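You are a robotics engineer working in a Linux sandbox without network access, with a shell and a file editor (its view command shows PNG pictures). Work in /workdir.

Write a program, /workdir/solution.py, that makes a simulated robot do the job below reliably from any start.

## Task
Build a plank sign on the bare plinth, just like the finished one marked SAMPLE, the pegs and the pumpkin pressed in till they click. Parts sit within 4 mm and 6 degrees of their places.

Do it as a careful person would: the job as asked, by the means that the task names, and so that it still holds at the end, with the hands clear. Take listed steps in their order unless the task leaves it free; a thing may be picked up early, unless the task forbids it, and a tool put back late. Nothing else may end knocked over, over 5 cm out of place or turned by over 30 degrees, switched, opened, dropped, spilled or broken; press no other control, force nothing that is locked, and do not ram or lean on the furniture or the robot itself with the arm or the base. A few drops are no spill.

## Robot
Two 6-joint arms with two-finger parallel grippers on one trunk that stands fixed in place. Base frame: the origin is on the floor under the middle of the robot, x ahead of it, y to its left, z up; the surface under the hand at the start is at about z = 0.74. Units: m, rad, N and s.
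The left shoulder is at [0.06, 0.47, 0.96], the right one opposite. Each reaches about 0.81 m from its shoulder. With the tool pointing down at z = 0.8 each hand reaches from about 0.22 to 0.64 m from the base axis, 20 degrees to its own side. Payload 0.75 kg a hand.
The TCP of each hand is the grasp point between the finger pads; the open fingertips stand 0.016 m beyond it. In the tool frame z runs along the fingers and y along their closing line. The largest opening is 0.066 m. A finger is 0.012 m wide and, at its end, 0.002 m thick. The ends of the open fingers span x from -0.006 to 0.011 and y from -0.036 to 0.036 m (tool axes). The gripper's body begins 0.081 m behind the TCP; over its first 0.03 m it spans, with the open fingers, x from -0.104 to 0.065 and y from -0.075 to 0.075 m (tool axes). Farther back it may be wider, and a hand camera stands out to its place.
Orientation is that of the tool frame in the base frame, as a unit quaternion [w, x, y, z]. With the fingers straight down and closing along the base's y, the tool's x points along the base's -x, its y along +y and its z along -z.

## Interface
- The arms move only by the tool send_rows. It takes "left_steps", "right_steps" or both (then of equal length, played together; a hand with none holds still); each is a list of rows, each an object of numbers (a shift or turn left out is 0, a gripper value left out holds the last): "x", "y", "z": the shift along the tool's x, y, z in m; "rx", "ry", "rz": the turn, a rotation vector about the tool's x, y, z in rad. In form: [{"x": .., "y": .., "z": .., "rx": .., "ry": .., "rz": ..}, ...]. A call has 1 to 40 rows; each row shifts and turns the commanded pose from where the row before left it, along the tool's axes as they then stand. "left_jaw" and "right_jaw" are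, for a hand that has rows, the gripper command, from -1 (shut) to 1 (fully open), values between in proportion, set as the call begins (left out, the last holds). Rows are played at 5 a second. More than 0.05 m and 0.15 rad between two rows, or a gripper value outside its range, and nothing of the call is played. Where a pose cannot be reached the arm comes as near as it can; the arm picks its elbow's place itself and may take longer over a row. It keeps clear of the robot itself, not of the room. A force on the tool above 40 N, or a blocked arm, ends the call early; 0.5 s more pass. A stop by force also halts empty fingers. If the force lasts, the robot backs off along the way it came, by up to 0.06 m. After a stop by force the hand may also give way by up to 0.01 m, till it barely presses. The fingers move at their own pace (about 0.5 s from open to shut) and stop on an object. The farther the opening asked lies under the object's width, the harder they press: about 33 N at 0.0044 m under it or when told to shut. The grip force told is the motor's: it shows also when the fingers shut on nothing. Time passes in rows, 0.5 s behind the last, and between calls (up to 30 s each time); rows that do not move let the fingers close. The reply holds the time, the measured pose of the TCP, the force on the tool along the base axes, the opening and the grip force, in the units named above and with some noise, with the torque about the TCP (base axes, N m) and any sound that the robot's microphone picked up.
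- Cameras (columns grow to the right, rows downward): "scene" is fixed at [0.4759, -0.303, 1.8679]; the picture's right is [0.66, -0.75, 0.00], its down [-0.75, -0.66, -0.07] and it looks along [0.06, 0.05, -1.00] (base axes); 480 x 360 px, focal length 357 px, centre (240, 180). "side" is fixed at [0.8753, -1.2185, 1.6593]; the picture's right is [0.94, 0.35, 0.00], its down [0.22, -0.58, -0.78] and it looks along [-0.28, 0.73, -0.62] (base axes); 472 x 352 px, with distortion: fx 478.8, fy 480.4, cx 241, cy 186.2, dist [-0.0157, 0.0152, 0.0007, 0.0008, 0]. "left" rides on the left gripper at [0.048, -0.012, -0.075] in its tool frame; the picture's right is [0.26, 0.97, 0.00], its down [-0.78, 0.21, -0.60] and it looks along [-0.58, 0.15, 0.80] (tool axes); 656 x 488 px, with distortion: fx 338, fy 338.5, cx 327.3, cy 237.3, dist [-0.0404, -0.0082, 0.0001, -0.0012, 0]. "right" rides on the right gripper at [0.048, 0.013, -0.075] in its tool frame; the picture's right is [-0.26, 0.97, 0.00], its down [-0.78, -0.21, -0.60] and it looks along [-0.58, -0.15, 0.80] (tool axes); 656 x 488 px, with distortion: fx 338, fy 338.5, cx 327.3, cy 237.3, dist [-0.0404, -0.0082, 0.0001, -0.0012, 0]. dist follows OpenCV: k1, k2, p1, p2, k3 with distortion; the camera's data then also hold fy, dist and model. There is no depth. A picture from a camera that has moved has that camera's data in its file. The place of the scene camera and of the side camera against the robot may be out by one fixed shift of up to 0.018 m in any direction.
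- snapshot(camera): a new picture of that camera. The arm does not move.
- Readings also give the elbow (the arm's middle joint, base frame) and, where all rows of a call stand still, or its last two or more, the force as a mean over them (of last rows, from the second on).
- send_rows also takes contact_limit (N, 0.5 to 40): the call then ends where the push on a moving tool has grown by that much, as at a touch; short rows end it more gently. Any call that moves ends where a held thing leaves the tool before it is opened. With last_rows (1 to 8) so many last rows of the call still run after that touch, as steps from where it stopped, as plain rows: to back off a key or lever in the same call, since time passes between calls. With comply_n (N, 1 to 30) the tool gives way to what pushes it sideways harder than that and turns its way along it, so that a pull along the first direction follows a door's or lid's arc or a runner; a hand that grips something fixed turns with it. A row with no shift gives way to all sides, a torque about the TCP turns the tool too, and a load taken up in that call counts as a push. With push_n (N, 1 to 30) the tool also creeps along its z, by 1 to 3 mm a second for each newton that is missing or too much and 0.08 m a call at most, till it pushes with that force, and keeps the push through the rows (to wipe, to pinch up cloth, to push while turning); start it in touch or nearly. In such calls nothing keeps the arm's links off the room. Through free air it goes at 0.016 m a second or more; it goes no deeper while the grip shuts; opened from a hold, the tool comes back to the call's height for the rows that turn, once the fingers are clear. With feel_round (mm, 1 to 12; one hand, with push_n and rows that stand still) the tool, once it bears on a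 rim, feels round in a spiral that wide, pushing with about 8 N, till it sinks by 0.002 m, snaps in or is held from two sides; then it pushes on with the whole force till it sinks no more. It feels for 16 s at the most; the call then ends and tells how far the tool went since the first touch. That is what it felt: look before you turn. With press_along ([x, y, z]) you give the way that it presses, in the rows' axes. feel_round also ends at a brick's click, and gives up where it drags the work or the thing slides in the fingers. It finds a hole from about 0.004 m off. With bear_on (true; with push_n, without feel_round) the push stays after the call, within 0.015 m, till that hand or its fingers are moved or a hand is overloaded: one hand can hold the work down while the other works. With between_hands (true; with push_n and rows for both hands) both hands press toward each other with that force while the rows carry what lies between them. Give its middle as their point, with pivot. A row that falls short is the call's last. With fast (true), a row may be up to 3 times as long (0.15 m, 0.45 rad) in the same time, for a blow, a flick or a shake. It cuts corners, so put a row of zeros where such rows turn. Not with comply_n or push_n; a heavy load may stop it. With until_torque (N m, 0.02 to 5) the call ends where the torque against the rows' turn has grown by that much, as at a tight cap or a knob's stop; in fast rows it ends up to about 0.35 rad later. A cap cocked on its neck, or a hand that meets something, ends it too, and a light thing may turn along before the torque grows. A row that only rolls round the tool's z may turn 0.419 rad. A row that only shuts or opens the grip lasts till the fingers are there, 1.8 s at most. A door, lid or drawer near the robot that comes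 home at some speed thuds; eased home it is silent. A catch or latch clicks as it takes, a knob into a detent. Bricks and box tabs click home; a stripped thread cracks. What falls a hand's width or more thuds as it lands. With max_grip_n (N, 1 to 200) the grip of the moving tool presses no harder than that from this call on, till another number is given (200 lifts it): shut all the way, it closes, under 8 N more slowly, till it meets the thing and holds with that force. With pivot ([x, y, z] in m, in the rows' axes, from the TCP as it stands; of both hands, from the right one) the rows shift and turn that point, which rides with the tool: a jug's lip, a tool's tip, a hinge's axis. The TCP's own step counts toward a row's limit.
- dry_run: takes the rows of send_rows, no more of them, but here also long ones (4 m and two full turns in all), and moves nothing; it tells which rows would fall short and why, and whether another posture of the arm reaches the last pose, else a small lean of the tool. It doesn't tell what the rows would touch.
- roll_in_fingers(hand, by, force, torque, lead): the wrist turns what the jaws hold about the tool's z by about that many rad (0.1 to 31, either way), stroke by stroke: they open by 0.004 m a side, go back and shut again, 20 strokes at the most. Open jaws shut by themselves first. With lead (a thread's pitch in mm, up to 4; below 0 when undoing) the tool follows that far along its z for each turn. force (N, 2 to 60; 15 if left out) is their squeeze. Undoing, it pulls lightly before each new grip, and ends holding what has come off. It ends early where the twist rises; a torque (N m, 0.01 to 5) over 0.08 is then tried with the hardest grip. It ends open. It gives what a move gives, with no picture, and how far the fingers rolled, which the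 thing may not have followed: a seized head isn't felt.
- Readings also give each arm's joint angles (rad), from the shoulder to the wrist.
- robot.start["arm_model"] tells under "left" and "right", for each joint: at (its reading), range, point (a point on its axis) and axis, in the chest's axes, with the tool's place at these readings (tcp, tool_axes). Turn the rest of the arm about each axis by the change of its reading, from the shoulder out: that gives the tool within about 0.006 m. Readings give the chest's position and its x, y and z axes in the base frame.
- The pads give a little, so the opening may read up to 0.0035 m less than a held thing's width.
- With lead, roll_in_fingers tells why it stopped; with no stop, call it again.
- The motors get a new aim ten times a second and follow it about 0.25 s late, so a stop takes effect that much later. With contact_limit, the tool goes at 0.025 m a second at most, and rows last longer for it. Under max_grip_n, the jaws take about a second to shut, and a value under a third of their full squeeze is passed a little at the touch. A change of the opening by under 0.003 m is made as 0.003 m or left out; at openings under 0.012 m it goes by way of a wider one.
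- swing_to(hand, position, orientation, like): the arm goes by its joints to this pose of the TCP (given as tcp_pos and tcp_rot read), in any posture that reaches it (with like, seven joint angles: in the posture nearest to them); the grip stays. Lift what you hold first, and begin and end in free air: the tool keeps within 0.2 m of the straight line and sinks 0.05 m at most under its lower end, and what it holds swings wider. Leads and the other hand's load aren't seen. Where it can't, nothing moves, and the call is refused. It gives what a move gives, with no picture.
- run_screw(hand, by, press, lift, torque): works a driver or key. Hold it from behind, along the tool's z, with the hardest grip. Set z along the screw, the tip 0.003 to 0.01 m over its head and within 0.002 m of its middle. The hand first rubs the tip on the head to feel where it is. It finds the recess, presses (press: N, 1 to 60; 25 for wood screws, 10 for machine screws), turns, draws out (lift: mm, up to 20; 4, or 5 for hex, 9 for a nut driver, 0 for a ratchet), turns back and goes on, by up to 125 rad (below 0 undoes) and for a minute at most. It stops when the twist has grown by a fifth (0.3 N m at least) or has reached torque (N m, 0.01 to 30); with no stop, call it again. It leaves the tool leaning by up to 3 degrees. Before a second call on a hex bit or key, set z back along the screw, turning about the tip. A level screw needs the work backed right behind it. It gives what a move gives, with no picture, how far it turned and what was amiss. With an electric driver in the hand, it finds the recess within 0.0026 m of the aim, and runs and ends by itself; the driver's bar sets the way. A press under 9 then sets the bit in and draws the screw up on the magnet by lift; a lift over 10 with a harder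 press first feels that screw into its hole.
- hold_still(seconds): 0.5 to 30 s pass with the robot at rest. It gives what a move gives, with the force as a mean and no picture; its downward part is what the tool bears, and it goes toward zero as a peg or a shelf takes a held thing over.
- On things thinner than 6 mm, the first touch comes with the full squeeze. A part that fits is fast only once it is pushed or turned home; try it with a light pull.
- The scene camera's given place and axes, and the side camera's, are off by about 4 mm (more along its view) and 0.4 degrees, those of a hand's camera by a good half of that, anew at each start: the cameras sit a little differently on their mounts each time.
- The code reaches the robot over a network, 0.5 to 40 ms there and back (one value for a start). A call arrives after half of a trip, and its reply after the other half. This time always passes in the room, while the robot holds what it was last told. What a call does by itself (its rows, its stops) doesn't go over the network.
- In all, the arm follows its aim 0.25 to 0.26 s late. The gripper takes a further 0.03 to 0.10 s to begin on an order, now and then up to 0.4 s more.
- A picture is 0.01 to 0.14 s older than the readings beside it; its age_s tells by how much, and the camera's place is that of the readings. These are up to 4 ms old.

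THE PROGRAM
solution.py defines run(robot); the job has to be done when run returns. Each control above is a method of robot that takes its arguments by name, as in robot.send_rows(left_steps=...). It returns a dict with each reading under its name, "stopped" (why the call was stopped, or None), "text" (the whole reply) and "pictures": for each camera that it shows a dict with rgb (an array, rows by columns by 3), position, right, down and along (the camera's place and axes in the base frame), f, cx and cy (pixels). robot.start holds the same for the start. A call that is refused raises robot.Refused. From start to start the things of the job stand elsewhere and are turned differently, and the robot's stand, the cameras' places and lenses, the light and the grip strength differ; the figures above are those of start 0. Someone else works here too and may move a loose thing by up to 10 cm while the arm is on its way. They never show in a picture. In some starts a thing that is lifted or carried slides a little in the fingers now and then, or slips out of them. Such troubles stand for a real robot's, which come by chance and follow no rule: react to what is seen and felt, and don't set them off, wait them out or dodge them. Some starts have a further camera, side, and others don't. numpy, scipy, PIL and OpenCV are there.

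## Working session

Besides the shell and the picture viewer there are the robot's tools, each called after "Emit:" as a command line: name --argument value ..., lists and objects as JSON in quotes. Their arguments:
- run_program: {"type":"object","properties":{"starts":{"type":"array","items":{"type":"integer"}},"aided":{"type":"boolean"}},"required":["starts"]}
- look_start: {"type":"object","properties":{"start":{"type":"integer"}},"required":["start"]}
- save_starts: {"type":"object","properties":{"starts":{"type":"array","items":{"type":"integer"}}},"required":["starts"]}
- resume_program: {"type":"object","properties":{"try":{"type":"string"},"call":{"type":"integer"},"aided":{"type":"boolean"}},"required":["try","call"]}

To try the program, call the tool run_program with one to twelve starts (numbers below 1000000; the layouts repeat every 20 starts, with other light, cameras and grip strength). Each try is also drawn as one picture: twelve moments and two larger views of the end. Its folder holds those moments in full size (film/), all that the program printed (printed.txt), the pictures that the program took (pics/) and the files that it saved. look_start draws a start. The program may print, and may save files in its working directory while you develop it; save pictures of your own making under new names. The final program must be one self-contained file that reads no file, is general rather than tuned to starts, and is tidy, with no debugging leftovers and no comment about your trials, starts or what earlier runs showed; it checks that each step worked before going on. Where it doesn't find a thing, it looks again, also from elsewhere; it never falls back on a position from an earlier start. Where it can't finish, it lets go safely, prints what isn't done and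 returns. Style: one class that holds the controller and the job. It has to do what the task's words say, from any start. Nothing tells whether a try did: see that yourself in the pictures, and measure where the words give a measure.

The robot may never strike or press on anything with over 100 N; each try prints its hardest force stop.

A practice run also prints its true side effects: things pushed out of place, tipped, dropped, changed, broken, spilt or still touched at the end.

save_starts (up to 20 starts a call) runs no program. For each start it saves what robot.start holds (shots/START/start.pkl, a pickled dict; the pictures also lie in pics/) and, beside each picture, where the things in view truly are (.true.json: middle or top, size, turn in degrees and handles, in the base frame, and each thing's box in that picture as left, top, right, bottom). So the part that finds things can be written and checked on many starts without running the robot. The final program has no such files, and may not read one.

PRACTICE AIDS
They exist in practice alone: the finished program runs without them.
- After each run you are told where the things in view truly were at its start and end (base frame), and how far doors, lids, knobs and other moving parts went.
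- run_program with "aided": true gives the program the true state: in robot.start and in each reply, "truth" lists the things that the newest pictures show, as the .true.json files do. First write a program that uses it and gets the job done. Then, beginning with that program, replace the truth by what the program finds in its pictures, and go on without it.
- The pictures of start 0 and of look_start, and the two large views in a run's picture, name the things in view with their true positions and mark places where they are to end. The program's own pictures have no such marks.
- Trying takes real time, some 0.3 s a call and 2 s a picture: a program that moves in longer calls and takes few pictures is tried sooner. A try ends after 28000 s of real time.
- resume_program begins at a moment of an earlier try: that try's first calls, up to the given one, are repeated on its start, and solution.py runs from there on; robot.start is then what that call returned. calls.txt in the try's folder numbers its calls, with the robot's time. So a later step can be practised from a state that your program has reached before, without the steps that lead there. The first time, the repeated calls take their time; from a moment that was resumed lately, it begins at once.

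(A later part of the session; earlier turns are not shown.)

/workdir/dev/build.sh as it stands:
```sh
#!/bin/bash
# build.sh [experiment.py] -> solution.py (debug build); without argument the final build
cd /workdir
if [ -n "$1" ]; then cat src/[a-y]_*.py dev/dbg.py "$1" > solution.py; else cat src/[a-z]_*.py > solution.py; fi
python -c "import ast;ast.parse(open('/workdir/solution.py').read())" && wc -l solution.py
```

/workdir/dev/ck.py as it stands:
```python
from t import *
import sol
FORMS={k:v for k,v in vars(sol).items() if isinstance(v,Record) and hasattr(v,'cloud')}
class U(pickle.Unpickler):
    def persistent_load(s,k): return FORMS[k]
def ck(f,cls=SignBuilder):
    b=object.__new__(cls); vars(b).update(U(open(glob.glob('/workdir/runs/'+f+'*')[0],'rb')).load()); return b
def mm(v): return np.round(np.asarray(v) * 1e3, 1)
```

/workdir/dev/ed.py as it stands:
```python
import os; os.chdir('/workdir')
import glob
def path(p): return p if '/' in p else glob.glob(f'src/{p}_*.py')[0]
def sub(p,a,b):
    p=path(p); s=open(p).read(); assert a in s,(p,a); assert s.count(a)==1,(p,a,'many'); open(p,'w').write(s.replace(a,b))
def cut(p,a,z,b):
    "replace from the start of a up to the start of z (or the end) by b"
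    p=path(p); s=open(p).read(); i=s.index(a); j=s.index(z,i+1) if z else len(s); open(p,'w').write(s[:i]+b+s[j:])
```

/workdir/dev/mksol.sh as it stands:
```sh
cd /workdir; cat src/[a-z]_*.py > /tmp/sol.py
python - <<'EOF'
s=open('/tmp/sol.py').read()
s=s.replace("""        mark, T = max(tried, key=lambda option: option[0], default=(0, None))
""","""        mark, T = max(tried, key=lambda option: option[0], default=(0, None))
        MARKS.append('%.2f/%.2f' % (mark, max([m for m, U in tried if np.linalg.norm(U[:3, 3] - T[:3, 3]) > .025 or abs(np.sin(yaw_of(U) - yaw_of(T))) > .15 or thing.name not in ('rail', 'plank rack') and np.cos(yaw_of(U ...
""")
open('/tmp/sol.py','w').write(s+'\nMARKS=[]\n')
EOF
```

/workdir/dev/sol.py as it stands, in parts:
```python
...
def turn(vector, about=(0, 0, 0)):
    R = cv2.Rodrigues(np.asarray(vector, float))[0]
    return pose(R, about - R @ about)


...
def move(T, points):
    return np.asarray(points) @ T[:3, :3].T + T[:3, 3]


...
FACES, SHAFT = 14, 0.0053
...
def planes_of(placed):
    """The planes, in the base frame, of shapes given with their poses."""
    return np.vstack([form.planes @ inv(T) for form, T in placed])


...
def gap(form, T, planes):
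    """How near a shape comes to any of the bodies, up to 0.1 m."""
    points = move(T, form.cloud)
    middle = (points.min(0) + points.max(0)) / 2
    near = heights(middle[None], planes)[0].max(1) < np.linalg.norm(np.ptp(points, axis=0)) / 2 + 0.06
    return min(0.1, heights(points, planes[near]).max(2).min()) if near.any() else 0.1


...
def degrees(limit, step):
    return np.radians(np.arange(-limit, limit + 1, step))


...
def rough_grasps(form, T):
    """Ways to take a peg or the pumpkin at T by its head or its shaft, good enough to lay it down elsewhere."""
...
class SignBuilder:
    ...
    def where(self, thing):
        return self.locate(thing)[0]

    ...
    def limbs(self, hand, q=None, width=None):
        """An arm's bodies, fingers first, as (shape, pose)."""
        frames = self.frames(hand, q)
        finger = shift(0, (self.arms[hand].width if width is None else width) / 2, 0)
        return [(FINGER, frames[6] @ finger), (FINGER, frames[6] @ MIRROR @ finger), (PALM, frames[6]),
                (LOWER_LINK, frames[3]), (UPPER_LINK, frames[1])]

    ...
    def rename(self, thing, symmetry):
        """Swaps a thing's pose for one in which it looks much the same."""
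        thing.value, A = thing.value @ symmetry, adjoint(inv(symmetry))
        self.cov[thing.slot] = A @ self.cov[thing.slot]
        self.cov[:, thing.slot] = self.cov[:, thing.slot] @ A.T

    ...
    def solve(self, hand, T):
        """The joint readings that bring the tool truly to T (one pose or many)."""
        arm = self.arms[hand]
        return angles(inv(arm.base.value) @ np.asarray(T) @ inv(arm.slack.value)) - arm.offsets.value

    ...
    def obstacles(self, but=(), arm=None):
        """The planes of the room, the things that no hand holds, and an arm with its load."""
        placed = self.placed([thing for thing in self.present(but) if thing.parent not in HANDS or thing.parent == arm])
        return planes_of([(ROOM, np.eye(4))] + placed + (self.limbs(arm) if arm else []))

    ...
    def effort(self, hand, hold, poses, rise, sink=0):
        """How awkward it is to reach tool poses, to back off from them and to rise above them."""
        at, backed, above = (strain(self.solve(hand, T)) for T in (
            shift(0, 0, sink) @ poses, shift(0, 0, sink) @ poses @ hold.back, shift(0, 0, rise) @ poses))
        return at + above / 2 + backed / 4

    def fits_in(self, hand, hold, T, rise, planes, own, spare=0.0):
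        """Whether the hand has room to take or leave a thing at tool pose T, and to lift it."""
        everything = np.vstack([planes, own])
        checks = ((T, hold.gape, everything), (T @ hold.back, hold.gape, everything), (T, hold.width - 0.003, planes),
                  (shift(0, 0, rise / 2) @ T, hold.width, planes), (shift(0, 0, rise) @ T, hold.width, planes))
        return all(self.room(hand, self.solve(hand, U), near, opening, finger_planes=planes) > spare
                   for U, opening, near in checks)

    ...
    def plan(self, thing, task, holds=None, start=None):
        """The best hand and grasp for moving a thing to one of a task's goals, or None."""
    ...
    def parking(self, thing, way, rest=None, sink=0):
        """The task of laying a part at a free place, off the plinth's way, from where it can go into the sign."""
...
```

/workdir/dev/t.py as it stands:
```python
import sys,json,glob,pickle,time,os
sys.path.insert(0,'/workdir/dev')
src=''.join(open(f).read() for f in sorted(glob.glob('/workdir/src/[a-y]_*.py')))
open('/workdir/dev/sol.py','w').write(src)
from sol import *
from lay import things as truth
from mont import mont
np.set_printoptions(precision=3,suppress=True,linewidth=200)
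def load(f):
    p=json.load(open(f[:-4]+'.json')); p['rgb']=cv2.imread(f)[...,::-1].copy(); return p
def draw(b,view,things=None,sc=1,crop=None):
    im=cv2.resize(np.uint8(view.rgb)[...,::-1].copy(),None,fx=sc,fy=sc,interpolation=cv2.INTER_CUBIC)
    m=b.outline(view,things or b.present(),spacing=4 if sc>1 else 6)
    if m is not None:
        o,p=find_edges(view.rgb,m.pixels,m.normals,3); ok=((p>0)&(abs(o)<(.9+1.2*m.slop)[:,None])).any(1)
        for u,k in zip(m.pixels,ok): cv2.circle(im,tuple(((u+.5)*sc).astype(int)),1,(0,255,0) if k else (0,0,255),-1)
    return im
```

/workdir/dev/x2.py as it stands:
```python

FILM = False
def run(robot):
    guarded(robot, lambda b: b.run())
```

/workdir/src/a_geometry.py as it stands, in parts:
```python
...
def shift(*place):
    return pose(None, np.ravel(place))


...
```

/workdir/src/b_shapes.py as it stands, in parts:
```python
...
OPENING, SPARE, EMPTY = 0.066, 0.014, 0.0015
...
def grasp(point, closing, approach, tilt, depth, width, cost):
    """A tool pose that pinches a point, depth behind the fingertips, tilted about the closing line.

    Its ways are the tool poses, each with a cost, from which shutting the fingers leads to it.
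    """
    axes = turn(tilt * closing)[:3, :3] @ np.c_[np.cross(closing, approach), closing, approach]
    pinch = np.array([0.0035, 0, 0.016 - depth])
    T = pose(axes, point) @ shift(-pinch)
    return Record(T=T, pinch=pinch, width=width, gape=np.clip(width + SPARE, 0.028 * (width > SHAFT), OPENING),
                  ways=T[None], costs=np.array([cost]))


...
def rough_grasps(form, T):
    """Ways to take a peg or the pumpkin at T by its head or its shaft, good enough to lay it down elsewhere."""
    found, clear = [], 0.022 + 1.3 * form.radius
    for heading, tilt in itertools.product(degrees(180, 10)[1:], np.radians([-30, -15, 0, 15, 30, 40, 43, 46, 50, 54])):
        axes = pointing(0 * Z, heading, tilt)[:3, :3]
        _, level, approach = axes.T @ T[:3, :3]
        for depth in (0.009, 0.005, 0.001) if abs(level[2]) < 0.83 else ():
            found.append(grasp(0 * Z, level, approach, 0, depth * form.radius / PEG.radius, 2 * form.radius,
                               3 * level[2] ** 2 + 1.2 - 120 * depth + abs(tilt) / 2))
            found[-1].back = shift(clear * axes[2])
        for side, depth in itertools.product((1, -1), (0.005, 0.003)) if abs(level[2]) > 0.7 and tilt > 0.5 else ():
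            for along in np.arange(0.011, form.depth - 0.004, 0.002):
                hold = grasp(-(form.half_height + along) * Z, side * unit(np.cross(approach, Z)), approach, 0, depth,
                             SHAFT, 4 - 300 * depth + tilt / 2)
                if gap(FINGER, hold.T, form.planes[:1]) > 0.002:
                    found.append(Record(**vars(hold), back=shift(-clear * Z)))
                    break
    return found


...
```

```bash
cd /workdir/dev; ls ../runs/052_start148/ck_*peg* ../runs/052_start145/ck_*rail* ../runs/052_start156/ck_*peg* ../runs/052_start147/ck_*pumpkin*; cat > t23.py <<'EOF'
from ck import *
import sol,os
for pat,name in (('052_start148/ck_*mount_peg*','peg'),('052_start156/ck_*mount_peg*','peg'),('055_start196/ck_*mount_peg*','peg'),('052_start147/ck_*mount_pumpkin*','pumpkin'),('057_start207/ck_*mount_pumpkin*','pumpkin')):
  for f in sorted(glob.glob('/workdir/runs/'+pat))[:2]:
    f=os.path.relpath(f,'/workdir/runs')[:-4]
    b=ck(f); t=max([x for x in b.things if x.name==name],key=lambda x:b.where(x)[0,3])
    if name=='pumpkin':
        for p in b.pegs: p.known=False
    b.rename(t, turn(np.arctan2(*b.where(t)[2, 1::-1]) * Z)); T=b.where(t)
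    holds=rough_grasps(t.form,T)
    task=b.parking(t,[b.where(b.plinth)],sink=.003)
    p=b.plan(t,task,holds); print(f,T[:3,3],T[:3,2],len(holds),sum(h.width==SHAFT for h in holds))
    if p:
        W=T@p.way; q=b.solve(p.hand,W); print('  ',p.hand,'cost %.1f'%p.cost,'w',p.hold.width,'at',mm(move(p.hold.T,p.hold.pinch)),'pinch',mm(p.hold.pinch),'z',W[:3,2],'q',q,'to',p.poses[0][:3,3])
    else:
        planes=b.obstacles(but=[t]); own=planes_of([(t.form,T)])
        for kind in (0,1):
          r=sorted([(float(b.effort('right',h,T@h.ways,.055)[0]),k) for k,h in enumerate(holds) if (h.width==SHAFT)==kind])[:3]
          for e,k in r:
            h=holds[k]; W=T@h.T; q=b.solve('right',W)
            if e<99: print('     eff %.1f'%e,h.width,mm(move(h.T,h.pinch)[2]),mm(h.pinch[2]),'tilt %.0f'%np.degrees(np.arccos(-W[2,2])),q,[round(float(mm(gap(*l,planes))),1) for l in b.limbs('right',q,h.gape)[:4]],b.fits_in('right',h,W,.055,planes,own))
EOF
python t23.py
```

```text
../runs/052_start145/ck_276_mount_rail.pkl
../runs/052_start147/ck_074_mount_pumpkin.pkl
../runs/052_start147/ck_129_mount_pumpkin.pkl
../runs/052_start147/ck_142_mount_pumpkin.pkl
../runs/052_start147/ck_148_mount_pumpkin.pkl
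../runs/052_start148/ck_296_mount_peg.pkl
../runs/052_start148/ck_330_mount_peg.pkl
../runs/052_start156/ck_333_mount_peg.pkl
../runs/052_start156/ck_342_mount_peg.pkl
../runs/052_start156/ck_349_mount_peg.pkl
../runs/052_start156/ck_403_mount_peg.pkl
052_start148/ck_296_mount_peg [ 0.713 -0.241  0.755] [ 0.288 -0.949  0.129] 1024 364
     eff 1.3 0.0053 -21.7 13.0 tilt 46 [ 0.452  1.115  0.932 -0.718  0.469 -0.743] [0.8, 15.8, 14.3, 66.7] False
     eff 1.3 0.0053 -31.7 13.0 tilt 43 [ 0.289  1.114  0.907  0.653  0.479 -2.118] [0.0, 14.5, 18.1, 75.2] False
     eff 1.3 0.0053 -27.7 13.0 tilt 40 [ 0.327  1.103  0.902  0.321  0.456 -1.78 ] [1.3, 15.3, 17.8, 88.2] False
052_start148/ck_330_mount_peg [ 0.712 -0.241  0.755] [ 0.287 -0.949  0.129] 1024 364
     eff 1.3 0.0053 -21.7 13.0 tilt 46 [ 0.452  1.115  0.932 -0.718  0.468 -0.742] [0.8, 15.7, 14.3, 66.5] False
     eff 1.3 0.0053 -31.7 13.0 tilt 43 [ 0.289  1.114  0.907  0.654  0.478 -2.118] [-0.0, 14.5, 18.1, 75.0] False
     eff 1.3 0.0053 -27.7 13.0 tilt 40 [ 0.327  1.103  0.902  0.322  0.456 -1.78 ] [1.3, 15.3, 17.8, 88.0] False
052_start156/ck_333_mount_peg [ 0.702 -0.118  0.757] [-0.288  0.946  0.149] 1081 361
     eff 2.6 0.0053 -23.7 13.0 tilt 54 [ 0.417  1.174  0.891  0.937  0.317 -2.303] [0.2, 16.7, 2.1, 47.3] False
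     eff 2.6 0.0053 -29.7 13.0 tilt 50 [ 0.511  1.172  0.859 -0.494  0.305 -0.848] [0.4, 16.9, 10.0, 59.2] False
     eff 2.7 0.0053 -21.7 13.0 tilt 54 [0.408 1.182 0.881 0.954 0.322 0.818] [17.2, 0.7, -2.6, 45.7] False
052_start156/ck_342_mount_peg [ 0.702 -0.118  0.757] [-0.287  0.947  0.146] 1082 362
     eff 2.6 0.0053 -23.7 13.0 tilt 54 [ 0.417  1.174  0.89   0.943  0.316 -2.311] [0.2, 16.7, 2.0, 47.5] False
     eff 2.7 0.0053 -21.7 13.0 tilt 54 [0.408 1.181 0.883 0.951 0.323 0.818] [17.1, 0.7, -2.6, 45.6] False
     eff 2.9 0.0053 -23.7 13.0 tilt 50 [ 0.421  1.189  0.816  0.616  0.392 -1.97 ] [0.6, 16.1, 7.3, 58.5] False
055_start196/ck_344_mount_peg [ 0.703 -0.115  0.756] [-0.23   0.97   0.084] 1037 377
   right cost 8.8 w 0.0053 at [  0.    0.  -23.7] pinch [ 3.5  0.  13. ] z [ 0.676  0.246 -0.695] q [ 0.507  1.187  0.786 -0.343  0.421  2.135] to [ 0.63  -0.33   0.755]
055_start196/ck_356_mount_peg [ 0.703 -0.115  0.756] [-0.232  0.969  0.087] 1037 377
   right cost 8.8 w 0.0053 at [  0.    0.  -27.7] pinch [ 3.5  0.  13. ] z [ 0.676  0.246 -0.695] q [ 0.511  1.19   0.776 -0.345  0.427 -1.001] to [ 0.3   -0.33   0.755]
052_start147/ck_074_mount_pumpkin [ 0.673 -0.067  0.762] [-0.409  0.905  0.119] 877 157
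     eff 2.7 0.0053 -28.5 13.0 tilt 54 [ 0.469  1.182  0.848  0.983  0.352 -2.443] [5.8, 22.2, 7.6, -7.1] False
     eff 2.7 0.0053 -28.5 13.0 tilt 46 [0.515 1.183 0.772 0.314 0.376 1.382] [22.1, 7.0, 20.7, -6.8] False
     eff 3.0 0.0053 -26.5 13.0 tilt 54 [0.462 1.19  0.84  0.989 0.356 0.689] [22.6, 6.2, 2.9, -8.9] False
052_start147/ck_129_mount_pumpkin [ 0.674 -0.067  0.762] [-0.396  0.913  0.1  ] 882 162
   right cost 8.1 w 0.0053 at [  0.    0.  -30.5] pinch [ 3.5  0.  11. ] z [ 0.623  0.36  -0.695] q [ 0.557  1.179  0.78  -0.075  0.339  1.765] to [ 0.57  -0.27   0.761]
057_start207/ck_076_mount_pumpkin [ 0.674 -0.062  0.762] [-0.414  0.903  0.117] 878 158
     eff 2.6 0.0053 -28.5 13.0 tilt 54 [ 0.471  1.175  0.863  0.998  0.342 -2.471] [6.0, 22.4, 7.8, -6.2] False
     eff 2.6 0.0053 -28.5 13.0 tilt 46 [0.516 1.18  0.776 0.307 0.372 1.377] [22.3, 7.2, 21.0, -5.7] False
     eff 2.8 0.0053 -26.5 13.0 tilt 54 [0.463 1.186 0.847 0.992 0.351 0.673] [22.8, 6.3, 3.1, -8.7] False
057_start207/ck_128_mount_pumpkin [ 0.675 -0.062  0.762] [-0.411  0.906  0.098] 882 162
   right cost 8.3 w 0.0053 at [  0.    0.  -28.5] pinch [ 3.5  0.  13. ] z [ 0.551  0.462 -0.695] q [0.516 1.18  0.775 0.306 0.373 1.37 ] to [ 0.54  -0.21   0.761]
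```

```bash
cd /workdir/dev; cat > e_.py <<'EOF'
from ed import *
sub('b','0.028 * (width > SHAFT)','0.028')
sub('b','''                    found.append(Record(**vars(hold), back=shift(-clear * Z)))
''','''                    hold.gape, hold.back = SPARE, shift(-clear * Z)
                    found.append(hold)
''')
EOF
python e_.py; cd ..; sh dev/mksol.sh; cd dev; python t23.py | cut -c1-200
```

```text
052_start148/ck_296_mount_peg [ 0.713 -0.241  0.755] [ 0.288 -0.949  0.129] 1024 364
   right cost 7.0 w 0.0053 at [  0.    0.  -25.7] pinch [ 3.5  0.  13. ] z [ 0.633  0.112 -0.766] q [ 0.407  1.112  0.882 -0.278  0.484 -1.182] to [ 0.45  -0.18   0.755]
052_start148/ck_330_mount_peg [ 0.712 -0.241  0.755] [ 0.287 -0.949  0.129] 1024 364
   right cost 7.1 w 0.0053 at [  0.    0.  -29.7] pinch [ 3.5  0.  13. ] z [ 0.633  0.112 -0.766] q [ 0.402  1.112  0.881 -0.271  0.483  1.95 ] to [ 0.48  -0.54   0.755]
052_start156/ck_333_mount_peg [ 0.702 -0.118  0.757] [-0.288  0.946  0.149] 1081 361
   right cost 8.7 w 0.0053 at [  0.    0.  -23.7] pinch [ 3.5  0.  13. ] z [ 0.623  0.36  -0.695] q [0.46  1.191 0.779 0.095 0.407 1.697] to [ 0.54  -0.48   0.755]
052_start156/ck_342_mount_peg [ 0.702 -0.118  0.757] [-0.287  0.947  0.146] 1082 362
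   right cost 8.6 w 0.0053 at [  0.    0.  -23.7] pinch [ 3.5  0.  13. ] z [ 0.623  0.36  -0.695] q [0.46  1.19  0.782 0.095 0.407 1.694] to [ 0.54  -0.48   0.755]
055_start196/ck_344_mount_peg [ 0.703 -0.115  0.756] [-0.23   0.97   0.084] 1037 377
   right cost 8.8 w 0.0053 at [  0.    0.  -25.7] pinch [ 3.5  0.  13. ] z [ 0.623  0.36  -0.695] q [ 0.468  1.186  0.781  0.076  0.408 -1.421] to [ 0.3   -0.33   0.755]
055_start196/ck_356_mount_peg [ 0.703 -0.115  0.756] [-0.232  0.969  0.087] 1037 377
   right cost 8.7 w 0.0053 at [  0.    0.  -25.7] pinch [ 3.5  0.  13. ] z [ 0.623  0.36  -0.695] q [ 0.468  1.184  0.787  0.074  0.405 -1.418] to [ 0.3   -0.33   0.755]
052_start147/ck_074_mount_pumpkin [ 0.673 -0.067  0.762] [-0.409  0.905  0.119] 877 157
     eff 2.7 0.0053 -28.5 13.0 tilt 54 [ 0.469  1.182  0.848  0.983  0.352 -2.443] [7.8, 20.2, 7.6, -7.1] False
     eff 2.7 0.0053 -28.5 13.0 tilt 46 [0.515 1.183 0.772 0.314 0.376 1.382] [20.2, 8.8, 20.7, -6.8] False
     eff 3.0 0.0053 -26.5 13.0 tilt 54 [0.462 1.19  0.84  0.989 0.356 0.689] [20.6, 8.2, 2.9, -8.9] False
052_start147/ck_129_mount_pumpkin [ 0.674 -0.067  0.762] [-0.396  0.913  0.1  ] 882 162
   right cost 8.1 w 0.0053 at [  0.    0.  -30.5] pinch [ 3.5  0.  11. ] z [ 0.623  0.36  -0.695] q [ 0.557  1.179  0.78  -0.075  0.339  1.765] to [ 0.57  -0.27   0.761]
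057_start207/ck_076_mount_pumpkin [ 0.674 -0.062  0.762] [-0.414  0.903  0.117] 878 158
     eff 2.6 0.0053 -28.5 13.0 tilt 54 [ 0.471  1.175  0.863  0.998  0.342 -2.471] [8.0, 20.4, 7.8, -6.2] False
     eff 2.6 0.0053 -28.5 13.0 tilt 46 [0.516 1.18  0.776 0.307 0.372 1.377] [20.4, 9.0, 21.0, -5.7] False
     eff 2.8 0.0053 -26.5 13.0 tilt 54 [0.463 1.186 0.847 0.992 0.351 0.673] [20.8, 8.3, 3.1, -8.7] False
057_start207/ck_128_mount_pumpkin [ 0.675 -0.062  0.762] [-0.411  0.906  0.098] 882 162
   right cost 8.3 w 0.0053 at [  0.    0.  -28.5] pinch [ 3.5  0.  13. ] z [ 0.551  0.462 -0.695] q [0.516 1.18  0.775 0.306 0.373 1.37 ] to [ 0.54  -0.21   0.761]
```

```bash
cd /workdir; bash dev/build.sh dev/x2.py
```

```text
2622 solution.py
```

Emit:
run_program --starts '[227,247,228,248,236,256,225,231,232,237,238,234]' --aided true

```text
start 227: the program ran to its end; ended at 980 s after 345 calls; force stops 0; side effects: none; picture: runs/063_start227/film.png
truly, at the start (base frame, m): bare sign plinth middle [0.465, 0.094, 0.753], turned 0.0 degrees; grooved post middle [0.397, -0.252, 0.856], turned -158.0 degrees; grooved post middle [0.431, -0.336, 0.856], turned -68.0 degrees; green plank middle [0.456, 0.31, 0.764], turned -77.0 degrees; orange plank middle [0.558, 0.333, 0.764], turned -77.0 degrees; white plank middle [0.355, 0.288, 0.764], turned -77.0 degrees; red plank middle [0.507, 0.322, 0.764], turned -77.0 degrees; yellow plank middle [0.406, 0.299, 0.764], turned -77.0 degrees; sign cap rail middle [0.3, -0.066, 0.748], turned 140.0 degrees; cream pumpkin peg middle [0.59, -0.124, 0.754], turned 167.0 degrees; cream pumpkin peg middle [0.487, -0.09, 0.754], turned 167.0 degrees; orange wooden pumpkin middle [0.68, -0.07,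 0.762], turned -65.0 degrees; plank rack middle [0.456, 0.31, 0.746], turned -77.0 degrees; post and peg rack middle [0.368, -0.313, 0.758], turned -68.0 degrees
truly, at the end (base frame, m): bare sign plinth middle [0.365, 0.042, 0.753], turned 2.0 degrees; grooved post middle [0.264, 0.06, 0.846], turned 2.0 degrees; grooved post middle [0.464, 0.068, 0.846], turned -178.0 degrees; green plank middle [0.365, 0.064, 0.784], turned 3.0 degrees; orange plank middle [0.365, 0.064, 0.82], turned 2.0 degrees; white plank middle [0.365, 0.064, 0.856], turned 2.0 degrees; red plank middle [0.365, 0.063, 0.892], turned 2.0 degrees; yellow plank middle [0.365, 0.064, 0.928], turned 2.0 degrees; sign cap rail middle [0.364, 0.064, 0.955], turned -177.0 degrees; cream pumpkin peg middle [0.468, 0.068, 0.962], turned -67.0 degrees; cream pumpkin peg middle [0.26, 0.06, 0.962], turned -165.0 degrees; orange wooden pumpkin middle [0.712, -0.058, 0.762], turned 16.0 degrees
Not set in: pumpkin (the pumpkin can't be moved to a better place).
['75:the pumpkin is not where it should be', "82:the pumpkin can't be moved to a better place", "136:the pumpkin can't be moved to a better place", '340:the grasp missed the pumpkin', '343:the pumpkin has shifted', "343:the pumpkin can't be moved to a better place"]
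calls 345 sim 980 real 1611 cpu 168

start 247: the program ran to its end; ended at 1080 s after 384 calls; force stops 0; side effects: none; picture: runs/063_start247/film.png
truly, at the start (base frame, m): bare sign plinth middle [0.465, 0.094, 0.753], turned 0.0 degrees; grooved post middle [0.397, -0.252, 0.856], turned -158.0 degrees; grooved post middle [0.431, -0.336, 0.856], turned -68.0 degrees; green plank middle [0.456, 0.31, 0.764], turned -77.0 degrees; orange plank middle [0.558, 0.333, 0.764], turned -77.0 degrees; white plank middle [0.355, 0.288, 0.764], turned -77.0 degrees; red plank middle [0.507, 0.322, 0.764], turned -77.0 degrees; yellow plank middle [0.406, 0.299, 0.764], turned -77.0 degrees; sign cap rail middle [0.3, -0.066, 0.748], turned 140.0 degrees; cream pumpkin peg middle [0.59, -0.124, 0.754], turned 167.0 degrees; cream pumpkin peg middle [0.487, -0.09, 0.754], turned 167.0 degrees; orange wooden pumpkin middle [0.68, -0.07, 0.762], turned -65.0 degrees; plank rack middle [0.456, 0.31, 0.746], turned -77.0 degrees; post and peg rack middle [0.368, -0.313, 0.758], turned -68.0 degrees
truly, at the end (base frame, m): bare sign plinth middle [0.367, 0.039, 0.753], turned 2.0 degrees; grooved post middle [0.266, 0.058, 0.846], turned 1.0 degrees; grooved post middle [0.466, 0.064, 0.846], turned -178.0 degrees; green plank middle [0.367, 0.061, 0.784], turned 2.0 degrees; orange plank middle [0.366, 0.061, 0.82], turned 2.0 degrees; white plank middle [0.366, 0.061, 0.856], turned 1.0 degrees; red plank middle [0.365, 0.061, 0.892], turned 2.0 degrees; yellow plank middle [0.366, 0.061, 0.928], turned 2.0 degrees; sign cap rail middle [0.366, 0.06, 0.955], turned 2.0 degrees; cream pumpkin peg middle [0.262, 0.058, 0.962], turned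 -29.0 degrees; cream pumpkin peg middle [0.47, 0.064, 0.962], turned -90.0 degrees; orange wooden pumpkin middle [0.796, -0.055, 0.762], turned 177.0 degrees
Not set in: pumpkin (the pumpkin can't be moved to a better place).
['77:the pumpkin is not where it should be', "83:the pumpkin can't be moved to a better place", "138:the pumpkin can't be moved to a better place", '369:the grasp missed the pumpkin', '376:the pumpkin is not where it should be', "383:the pumpkin can't be moved to a better place"]
calls 384 sim 1080 real 1815 cpu 175

start 228: the program ran to its end; ended at 1094 s after 393 calls; force stops 0; side effects: none; picture: runs/063_start228/film.png
truly, at the start (base frame, m): bare sign plinth middle [0.581, -0.012, 0.753], turned -67.0 degrees; grooved post middle [0.535, -0.305, 0.856], turned 180.0 degrees; grooved post middle [0.535, -0.395, 0.856], turned -90.0 degrees; green plank middle [0.477, 0.277, 0.764], turned -96.0 degrees; orange plank middle [0.581, 0.267, 0.764], turned -96.0 degrees; white plank middle [0.374, 0.287, 0.764], turned -96.0 degrees; red plank middle [0.529, 0.272, 0.764], turned -96.0 degrees; yellow plank middle [0.425, 0.282, 0.764], turned -96.0 degrees; sign cap rail middle [0.31, -0.058, 0.748], turned 72.0 degrees; cream pumpkin peg middle [0.717, -0.224, 0.754], turned 39.0 degrees; cream pumpkin peg middle [0.514, -0.508, 0.754], turned -39.0 degrees; orange wooden pumpkin middle [0.321, -0.212, 0.762], turned 179.0 degrees; plank rack middle [0.477, 0.277, 0.746], turned -96.0 degrees
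truly, at the end (base frame, m): bare sign plinth middle [0.353, 0.012, 0.753], turned 2.0 degrees; grooved post middle [0.252, 0.031, 0.846], turned 2.0 degrees; grooved post middle [0.453, 0.038, 0.846], turned -178.0 degrees; green plank middle [0.352, 0.035, 0.784], turned 2.0 degrees; orange plank middle [0.353, 0.035, 0.82], turned 2.0 degrees; white plank middle [0.352, 0.034, 0.856], turned 2.0 degrees; red plank middle [0.352, 0.034, 0.892], turned 2.0 degrees; yellow plank middle [0.353, 0.035, 0.928], turned 2.0 degrees; sign cap rail middle [0.352, 0.035, 0.955], turned -178.0 degrees; cream pumpkin peg middle [0.457, 0.038, 0.962], turned -83.0 degrees; cream pumpkin peg middle [0.248, 0.031, 0.962], turned -48.0 degrees; orange wooden pumpkin middle [0.439, -0.011, 0.777], turned -126.0 degrees
The sign is built.
[]
calls 393 sim 1094 real 1792 cpu 157

start 248: the program ran to its end; ended at 1124 s after 397 calls; force stops 0; side effects: none; picture: runs/063_start248/film.png
truly, at the start (base frame, m): bare sign plinth middle [0.581, -0.012, 0.753], turned -67.0 degrees; grooved post middle [0.535, -0.305, 0.856], turned 180.0 degrees; grooved post middle [0.535, -0.395, 0.856], turned -90.0 degrees; green plank middle [0.477, 0.277, 0.764], turned -96.0 degrees; orange plank middle [0.581, 0.267, 0.764], turned -96.0 degrees; white plank middle [0.374, 0.287, 0.764], turned -96.0 degrees; red plank middle [0.529, 0.272, 0.764], turned -96.0 degrees; yellow plank middle [0.425, 0.282, 0.764], turned -96.0 degrees; sign cap rail middle [0.31, -0.058, 0.748], turned 72.0 degrees; cream pumpkin peg middle [0.717, -0.224, 0.754], turned 39.0 degrees; cream pumpkin peg middle [0.514, -0.508, 0.754], turned -39.0 degrees; orange wooden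 pumpkin middle [0.321, -0.212, 0.762], turned 179.0 degrees; plank rack middle [0.477, 0.277, 0.746], turned -96.0 degrees; post and peg rack middle [0.485, -0.35, 0.758], turned -90.0 degrees
truly, at the end (base frame, m): bare sign plinth middle [0.347, 0.008, 0.753], turned 2.0 degrees; grooved post middle [0.246, 0.026, 0.846], turned 2.0 degrees; grooved post middle [0.446, 0.035, 0.846], turned -177.0 degrees; green plank middle [0.346, 0.03, 0.784], turned 3.0 degrees; orange plank middle [0.346, 0.03, 0.82], turned 3.0 degrees; white plank middle [0.346, 0.03, 0.856], turned 2.0 degrees; red plank middle [0.346, 0.03, 0.892], turned 2.0 degrees; yellow plank middle [0.346, 0.03, 0.928], turned 2.0 degrees; sign cap rail middle [0.347, 0.03, 0.955], turned -177.0 degrees; cream pumpkin peg middle [0.45, 0.035, 0.962], turned -134.0 degrees; cream pumpkin peg middle [0.242, 0.025, 0.962], turned -152.0 degrees; orange wooden pumpkin middle [0.433, -0.014, 0.777], turned -129.0 degrees
The sign is built.
['366:the peg has shifted']
calls 397 sim 1124 real 1769 cpu 165

start 236: the program ran to its end; ended at 1208 s after 425 calls; force stops 0; side effects: none; picture: runs/063_start236/film.png
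truly, at the start (base frame, m): bare sign plinth middle [0.369, 0.279, 0.753], turned 84.0 degrees; grooved post middle [0.527, -0.227, 0.856], turned 172.0 degrees; grooved post middle [0.515, -0.316, 0.856], turned -98.0 degrees; green plank middle [0.625, 0.364, 0.764], turned -100.0 degrees; orange plank middle [0.727, 0.345, 0.764], turned -100.0 degrees; white plank middle [0.522, 0.383, 0.764], turned -100.0 degrees; red plank middle [0.676, 0.354, 0.764], turned -100.0 degrees; yellow plank middle [0.573, 0.373, 0.764], turned -100.0 degrees; sign cap rail middle [0.526, 0.045, 0.748], turned 172.0 degrees; cream pumpkin peg middle [0.249, -0.212, 0.754], turned -140.0 degrees; cream pumpkin peg middle [0.704, -0.137, 0.754], turned 6.0 degrees; orange wooden pumpkin middle [0.595, -0.058, 0.762], turned -174.0 degrees; plank rack middle [0.625, 0.364, 0.746], turned -100.0 degrees; post and peg rack middle [0.472, -0.265, 0.758], turned -98.0 degrees
truly, at the end (base frame, m): bare sign plinth middle [0.303, 0.057, 0.753], turned 94.0 degrees; grooved post middle [0.274, 0.156, 0.846], turned -86.0 degrees; grooved post middle [0.288, -0.044, 0.846], turned 95.0 degrees; green plank middle [0.281, 0.055, 0.784], turned 94.0 degrees; orange plank middle [0.281, 0.056, 0.82], turned 94.0 degrees; white plank middle [0.281, 0.056, 0.856], turned 94.0 degrees; red plank middle [0.281, 0.056, 0.892], turned 94.0 degrees; yellow plank middle [0.281, 0.056, 0.928], turned 94.0 degrees; sign cap rail middle [0.281, 0.056, 0.955], turned 94.0 degrees; cream pumpkin peg middle [0.274, 0.16, 0.962], turned -144.0 degrees; cream pumpkin peg middle [0.288, -0.048, 0.962], turned -102.0 degrees; orange wooden pumpkin middle [0.323, 0.144, 0.777], turned -96.0 degrees
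The sign is built.
['61:the plinth is not where it should be', '320:the grasp missed the peg', '323:the peg has shifted']
calls 425 sim 1208 real 1981 cpu 191

start 256: the program ran to its end; ended at 1236 s after 425 calls; force stops 0; side effects: none; picture: runs/063_start256/film.png
truly, at the start (base frame, m): bare sign plinth middle [0.369, 0.279, 0.753], turned 84.0 degrees; grooved post middle [0.527, -0.227, 0.856], turned 172.0 degrees; grooved post middle [0.515, -0.316, 0.856], turned -98.0 degrees; green plank middle [0.625, 0.364, 0.764], turned -100.0 degrees; orange plank middle [0.727, 0.345, 0.764], turned -100.0 degrees; white plank middle [0.522, 0.383, 0.764], turned -100.0 degrees; red plank middle [0.676, 0.354, 0.764], turned -100.0 degrees; yellow plank middle [0.573, 0.373, 0.764], turned -100.0 degrees; sign cap rail middle [0.526, 0.045, 0.748], turned 172.0 degrees; cream pumpkin peg middle [0.249, -0.212, 0.754], turned -140.0 degrees; cream pumpkin peg middle [0.704, -0.137, 0.754], turned 6.0 degrees; orange wooden pumpkin middle [0.595, -0.058, 0.762], turned -174.0 degrees; post and peg rack middle [0.472, -0.265, 0.758], turned -98.0 degrees; plank rack middle [0.625, 0.364, 0.746], turned -100.0 degrees
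truly, at the end (base frame, m): bare sign plinth middle [0.309, 0.057, 0.753], turned 92.0 degrees; grooved post middle [0.284, 0.157, 0.846], turned -88.0 degrees; grooved post middle [0.291, -0.043, 0.846], turned 92.0 degrees; green plank middle [0.287, 0.057, 0.784], turned 92.0 degrees; orange plank middle [0.287, 0.058, 0.82], turned 92.0 degrees; white plank middle [0.287, 0.057, 0.856], turned 92.0 degrees; red plank middle [0.287, 0.057, 0.892], turned 92.0 degrees; yellow plank middle [0.287, 0.057, 0.928], turned 92.0 degrees; sign cap rail middle [0.287, 0.057, 0.955], turned 92.0 degrees; cream pumpkin peg middle [0.284, 0.161, 0.962], turned -174.0 degrees; cream pumpkin peg middle [0.291, -0.047, 0.962], turned -22.0 degrees; orange wooden pumpkin middle [0.332, 0.143, 0.777], turned -87.0 degrees
The sign is built.
['345:the peg is not where it should be']
calls 425 sim 1236 real 1936 cpu 171

start 225: the program ran to its end; ended at 1146 s after 402 calls; force stops 0; side effects: none; picture: runs/063_start225/film.png
truly, at the start (base frame, m): bare sign plinth middle [0.414, 0.009, 0.753], turned 178.0 degrees; grooved post middle [0.519, -0.326, 0.856], turned 169.0 degrees; grooved post middle [0.502, -0.414, 0.856], turned -101.0 degrees; green plank middle [0.497, 0.218, 0.764], turned -89.0 degrees; orange plank middle [0.601, 0.22, 0.764], turned -89.0 degrees; white plank middle [0.393, 0.215, 0.764], turned -89.0 degrees; red plank middle [0.549, 0.219, 0.764], turned -89.0 degrees; yellow plank middle [0.445, 0.217, 0.764], turned -89.0 degrees; sign cap rail middle [0.625, -0.156, 0.748], turned -88.0 degrees; cream pumpkin peg middle [0.402, -0.139, 0.754], turned 124.0 degrees; cream pumpkin peg middle [0.392, -0.279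, 0.775], turned -63.0 degrees; orange wooden pumpkin middle [0.559, -0.111, 0.762], turned -80.0 degrees; plank rack middle [0.497, 0.218, 0.746], turned -89.0 degrees
truly, at the end (base frame, m): bare sign plinth middle [0.286, 0.054, 0.753], turned 92.0 degrees; grooved post middle [0.261, 0.153, 0.846], turned -88.0 degrees; grooved post middle [0.268, -0.047, 0.846], turned 92.0 degrees; green plank middle [0.264, 0.053, 0.784], turned 92.0 degrees; orange plank middle [0.265, 0.054, 0.82], turned 92.0 degrees; white plank middle [0.264, 0.053, 0.856], turned 92.0 degrees; red plank middle [0.264, 0.053, 0.892], turned 92.0 degrees; yellow plank middle [0.264, 0.053, 0.928], turned 92.0 degrees; sign cap rail middle [0.264, 0.054, 0.955], turned -88.0 degrees; cream pumpkin peg middle [0.268, -0.05, 0.962], turned -36.0 degrees; cream pumpkin peg middle [0.261, 0.157, 0.962], turned 41.0 degrees; orange wooden pumpkin middle [0.309, 0.14, 0.777], turned 47.0 degrees
The sign is built.
['54:the plinth is not where it should be']
calls 402 sim 1146 real 1881 cpu 182

start 231: the program ran to its end; ended at 1179 s after 417 calls; force stops 0; side effects: none; picture: runs/063_start231/film.png
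truly, at the start (base frame, m): bare sign plinth middle [0.493, -0.1, 0.753], turned 87.0 degrees; grooved post middle [0.616, -0.395, 0.856], turned -178.0 degrees; grooved post middle [0.62, -0.485, 0.856], turned -88.0 degrees; green plank middle [0.563, 0.179, 0.764], turned -98.0 degrees; orange plank middle [0.666, 0.164, 0.764], turned -98.0 degrees; white plank middle [0.46, 0.194, 0.764], turned -98.0 degrees; red plank middle [0.614, 0.171, 0.764], turned -98.0 degrees; yellow plank middle [0.511, 0.186, 0.764], turned -98.0 degrees; sign cap rail middle [0.34, 0.15, 0.748], turned 90.0 degrees; cream pumpkin peg middle [0.655, -0.181, 0.754], turned -57.0 degrees; cream pumpkin peg middle [0.404, -0.313, 0.754], turned -82.0 degrees; orange wooden pumpkin middle [0.377, -0.235, 0.762], turned -33.0 degrees; plank rack middle [0.563, 0.179, 0.746], turned -98.0 degrees
truly, at the end (base frame, m): bare sign plinth middle [0.291, 0.031, 0.753], turned 84.0 degrees; grooved post middle [0.28, 0.134, 0.846], turned -96.0 degrees; grooved post middle [0.259, -0.065, 0.846], turned 84.0 degrees; green plank middle [0.27, 0.035, 0.784], turned 84.0 degrees; orange plank middle [0.269, 0.034, 0.82], turned 84.0 degrees; white plank middle [0.27, 0.034, 0.856], turned 84.0 degrees; red plank middle [0.27, 0.034, 0.892], turned 84.0 degrees; yellow plank middle [0.269, 0.034, 0.928], turned 84.0 degrees; sign cap rail middle [0.269, 0.035, 0.955], turned 84.0 degrees; cream pumpkin peg middle [0.28, 0.138, 0.962], turned -139.0 degrees; cream pumpkin peg middle [0.259, -0.069, 0.962], turned -136.0 degrees; orange wooden pumpkin middle [0.326, 0.113, 0.777], turned -129.0 degrees
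The sign is built.
[]
calls 417 sim 1178 real 1815 cpu 175

start 232: the program ran to its end; ended at 1200 s after 435 calls; force stops 0; side effects: none; picture: runs/063_start232/film.png
truly, at the start (base frame, m): bare sign plinth middle [0.687, -0.16, 0.753], turned 158.0 degrees; grooved post middle [0.49, -0.431, 0.856], turned -179.0 degrees; grooved post middle [0.492, -0.521, 0.856], turned -89.0 degrees; green plank middle [0.444, 0.085, 0.764], turned -92.0 degrees; orange plank middle [0.547, 0.082, 0.764], turned -92.0 degrees; white plank middle [0.34, 0.088, 0.764], turned -92.0 degrees; red plank middle [0.495, 0.083, 0.764], turned -92.0 degrees; yellow plank middle [0.392, 0.086, 0.764], turned -92.0 degrees; sign cap rail middle [0.444, -0.185, 0.748], turned -92.0 degrees; cream pumpkin peg middle [0.355, -0.204, 0.754], turned 71.0 degrees; cream pumpkin peg middle [0.683, -0.442, 0.754], turned 62.0 degrees; orange wooden pumpkin middle [0.55, -0.371, 0.762], turned -42.0 degrees; plank rack middle [0.444, 0.085, 0.746], turned -92.0 degrees; post and peg rack middle [0.441, -0.477, 0.758], turned -89.0 degrees
truly, at the end (base frame, m): bare sign plinth middle [0.39, -0.135, 0.753], turned 164.0 degrees; grooved post middle [0.288, -0.128, 0.846], turned -16.0 degrees; grooved post middle [0.48, -0.183, 0.846], turned 164.0 degrees; green plank middle [0.385, -0.156, 0.784], turned 164.0 degrees; orange plank middle [0.383, -0.155, 0.82], turned 164.0 degrees; white plank middle [0.384, -0.156, 0.856], turned 164.0 degrees; red plank middle [0.384, -0.155, 0.892], turned 164.0 degrees; yellow plank middle [0.385, -0.155, 0.928], turned 164.0 degrees; sign cap rail middle [0.384, -0.156, 0.955], turned 164.0 degrees; cream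 pumpkin peg middle [0.484, -0.184, 0.962], turned -160.0 degrees; cream pumpkin peg middle [0.284, -0.127, 0.962], turned 178.0 degrees; orange wooden pumpkin middle [0.315, -0.086, 0.777], turned -68.0 degrees; post and peg rack middle [0.441, -0.477, 0.758], turned -89.0 degrees
The sign is built.
[]
calls 435 sim 1200 real 1818 cpu 151

start 237: the program ran to its end; ended at 1124 s after 393 calls; force stops 0; side effects: none; picture: runs/063_start237/film.png
truly, at the start (base frame, m): bare sign plinth middle [0.586, -0.16, 0.753], turned 21.0 degrees; grooved post middle [0.535, -0.355, 0.856], turned 180.0 degrees; grooved post middle [0.535, -0.445, 0.856], turned -90.0 degrees; green plank middle [0.565, 0.244, 0.764], turned -89.0 degrees; orange plank middle [0.669, 0.245, 0.764], turned -89.0 degrees; white plank middle [0.461, 0.243, 0.764], turned -89.0 degrees; red plank middle [0.617, 0.245, 0.764], turned -89.0 degrees; yellow plank middle [0.513, 0.244, 0.764], turned -89.0 degrees; sign cap rail middle [0.41, 0.004, 0.748], turned 0.0 degrees; cream pumpkin peg middle [0.36, -0.296, 0.754], turned 55.0 degrees; cream pumpkin peg middle [0.72, -0.324, 0.754], turned -59.0 degrees; orange wooden pumpkin middle [0.354, -0.452, 0.762], turned 160.0 degrees; post and peg rack middle [0.485, -0.4, 0.758], turned -90.0 degrees; plank rack middle [0.565, 0.244, 0.746], turned -89.0 degrees
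truly, at the end (base frame, m): bare sign plinth middle [0.356, -0.016, 0.753], turned -4.0 degrees; grooved post middle [0.257, 0.013, 0.846], turned -4.0 degrees; grooved post middle [0.457, 0.0, 0.846], turned 176.0 degrees; green plank middle [0.356, 0.007, 0.784], turned -4.0 degrees; orange plank middle [0.357, 0.007, 0.82], turned -4.0 degrees; white plank middle [0.357, 0.007, 0.856], turned -4.0 degrees; red plank middle [0.357, 0.006, 0.892], turned -3.0 degrees; yellow plank middle [0.357, 0.007, 0.928], turned -3.0 degrees; sign cap rail middle [0.357, 0.007, 0.955], turned -4.0 degrees; cream pumpkin peg middle [0.253, 0.013, 0.962], turned -156.0 degrees; cream pumpkin peg middle [0.461, 0.0, 0.962], turned -68.0 degrees; orange wooden pumpkin middle [0.439, -0.047, 0.777], turned 158.0 degrees
The sign is built.
[]
calls 393 sim 1124 real 1784 cpu 155

start 238: the program ran to its end; ended at 1165 s after 400 calls; force stops 0; side effects: none; picture: runs/063_start238/film.png
truly, at the start (base frame, m): bare sign plinth middle [0.402, -0.121, 0.753], turned -17.0 degrees; grooved post middle [0.563, -0.457, 0.856], turned -159.0 degrees; grooved post middle [0.594, -0.542, 0.856], turned -69.0 degrees; green plank middle [0.56, 0.138, 0.764], turned -113.0 degrees; orange plank middle [0.655, 0.097, 0.764], turned -113.0 degrees; white plank middle [0.464, 0.179, 0.764], turned -113.0 degrees; red plank middle [0.608, 0.117, 0.764], turned -113.0 degrees; yellow plank middle [0.512, 0.158, 0.764], turned -113.0 degrees; sign cap rail middle [0.329, -0.398, 0.748], turned 77.0 degrees; cream pumpkin peg middle [0.668, -0.219, 0.754], turned -110.0 degrees; cream pumpkin peg middle [0.466, -0.253, 0.754], turned 25.0 degrees; orange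 wooden pumpkin middle [0.679, -0.57, 0.762], turned 16.0 degrees; plank rack middle [0.56, 0.138, 0.746], turned -113.0 degrees
truly, at the end (base frame, m): bare sign plinth middle [0.286, 0.04, 0.753], turned 95.0 degrees; grooved post middle [0.256, 0.139, 0.846], turned -85.0 degrees; grooved post middle [0.273, -0.061, 0.846], turned 95.0 degrees; green plank middle [0.264, 0.039, 0.784], turned 95.0 degrees; orange plank middle [0.264, 0.04, 0.82], turned 95.0 degrees; white plank middle [0.264, 0.04, 0.856], turned 95.0 degrees; red plank middle [0.264, 0.04, 0.892], turned 95.0 degrees; yellow plank middle [0.264, 0.04, 0.928], turned 95.0 degrees; sign cap rail middle [0.265, 0.039, 0.955], turned -85.0 degrees; cream pumpkin peg middle [0.256, 0.143, 0.962], turned -149.0 degrees; cream pumpkin peg middle [0.273, -0.065, 0.962], turned -163.0 degrees; orange wooden pumpkin middle [0.305, 0.127, 0.777], turned -107.0 degrees; post and peg rack middle [0.532, -0.517, 0.758], turned -69.0 degrees
The sign is built.
['95:the pumpkin has shifted', '212:the plank has shifted']
calls 400 sim 1165 real 1849 cpu 185

start 234: the program ran to its end; ended at 1150 s after 416 calls; force stops 0; side effects: none; picture: runs/063_start234/film.png
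truly, at the start (base frame, m): bare sign plinth middle [0.621, -0.067, 0.753], turned -70.0 degrees; grooved post middle [0.535, -0.355, 0.856], turned 180.0 degrees; grooved post middle [0.535, -0.445, 0.856], turned -90.0 degrees; green plank middle [0.493, 0.239, 0.764], turned -97.0 degrees; orange plank middle [0.596, 0.226, 0.764], turned -97.0 degrees; white plank middle [0.389, 0.252, 0.764], turned -97.0 degrees; red plank middle [0.544, 0.233, 0.764], turned -97.0 degrees; yellow plank middle [0.441, 0.246, 0.764], turned -97.0 degrees; sign cap rail middle [0.438, -0.057, 0.748], turned 96.0 degrees; cream pumpkin peg middle [0.352, -0.296, 0.754], turned -165.0 degrees; cream pumpkin peg middle [0.685, -0.401, 0.754], turned -63.0 degrees; orange wooden pumpkin middle [0.342, -0.42, 0.762], turned 0.0 degrees; post and peg rack middle [0.485, -0.4, 0.758], turned -90.0 degrees; plank rack middle [0.493, 0.239, 0.746], turned -97.0 degrees
truly, at the end (base frame, m): bare sign plinth middle [0.356, -0.013, 0.753], turned -2.0 degrees; grooved post middle [0.257, 0.012, 0.846], turned -2.0 degrees; grooved post middle [0.457, 0.005, 0.846], turned 178.0 degrees; green plank middle [0.357, 0.009, 0.784], turned -2.0 degrees; orange plank middle [0.357, 0.009, 0.82], turned -2.0 degrees; white plank middle [0.357, 0.008, 0.856], turned -2.0 degrees; red plank middle [0.357, 0.009, 0.892], turned -2.0 degrees; yellow plank middle [0.356, 0.009, 0.928], turned -2.0 degrees; sign cap rail middle [0.358, 0.008, 0.955], turned -2.0 degrees; cream pumpkin peg middle [0.253, 0.012, 0.962], turned 179.0 degrees; cream pumpkin peg middle [0.461, 0.005, 0.962], turned -111.0 degrees; orange wooden pumpkin middle [0.44, -0.043, 0.777], turned -77.0 degrees
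The sign is built.
["308:the rail doesn't keep still in the hand", "320:the rail doesn't keep still in the hand"]
calls 416 sim 1150 real 1802 cpu 171
```

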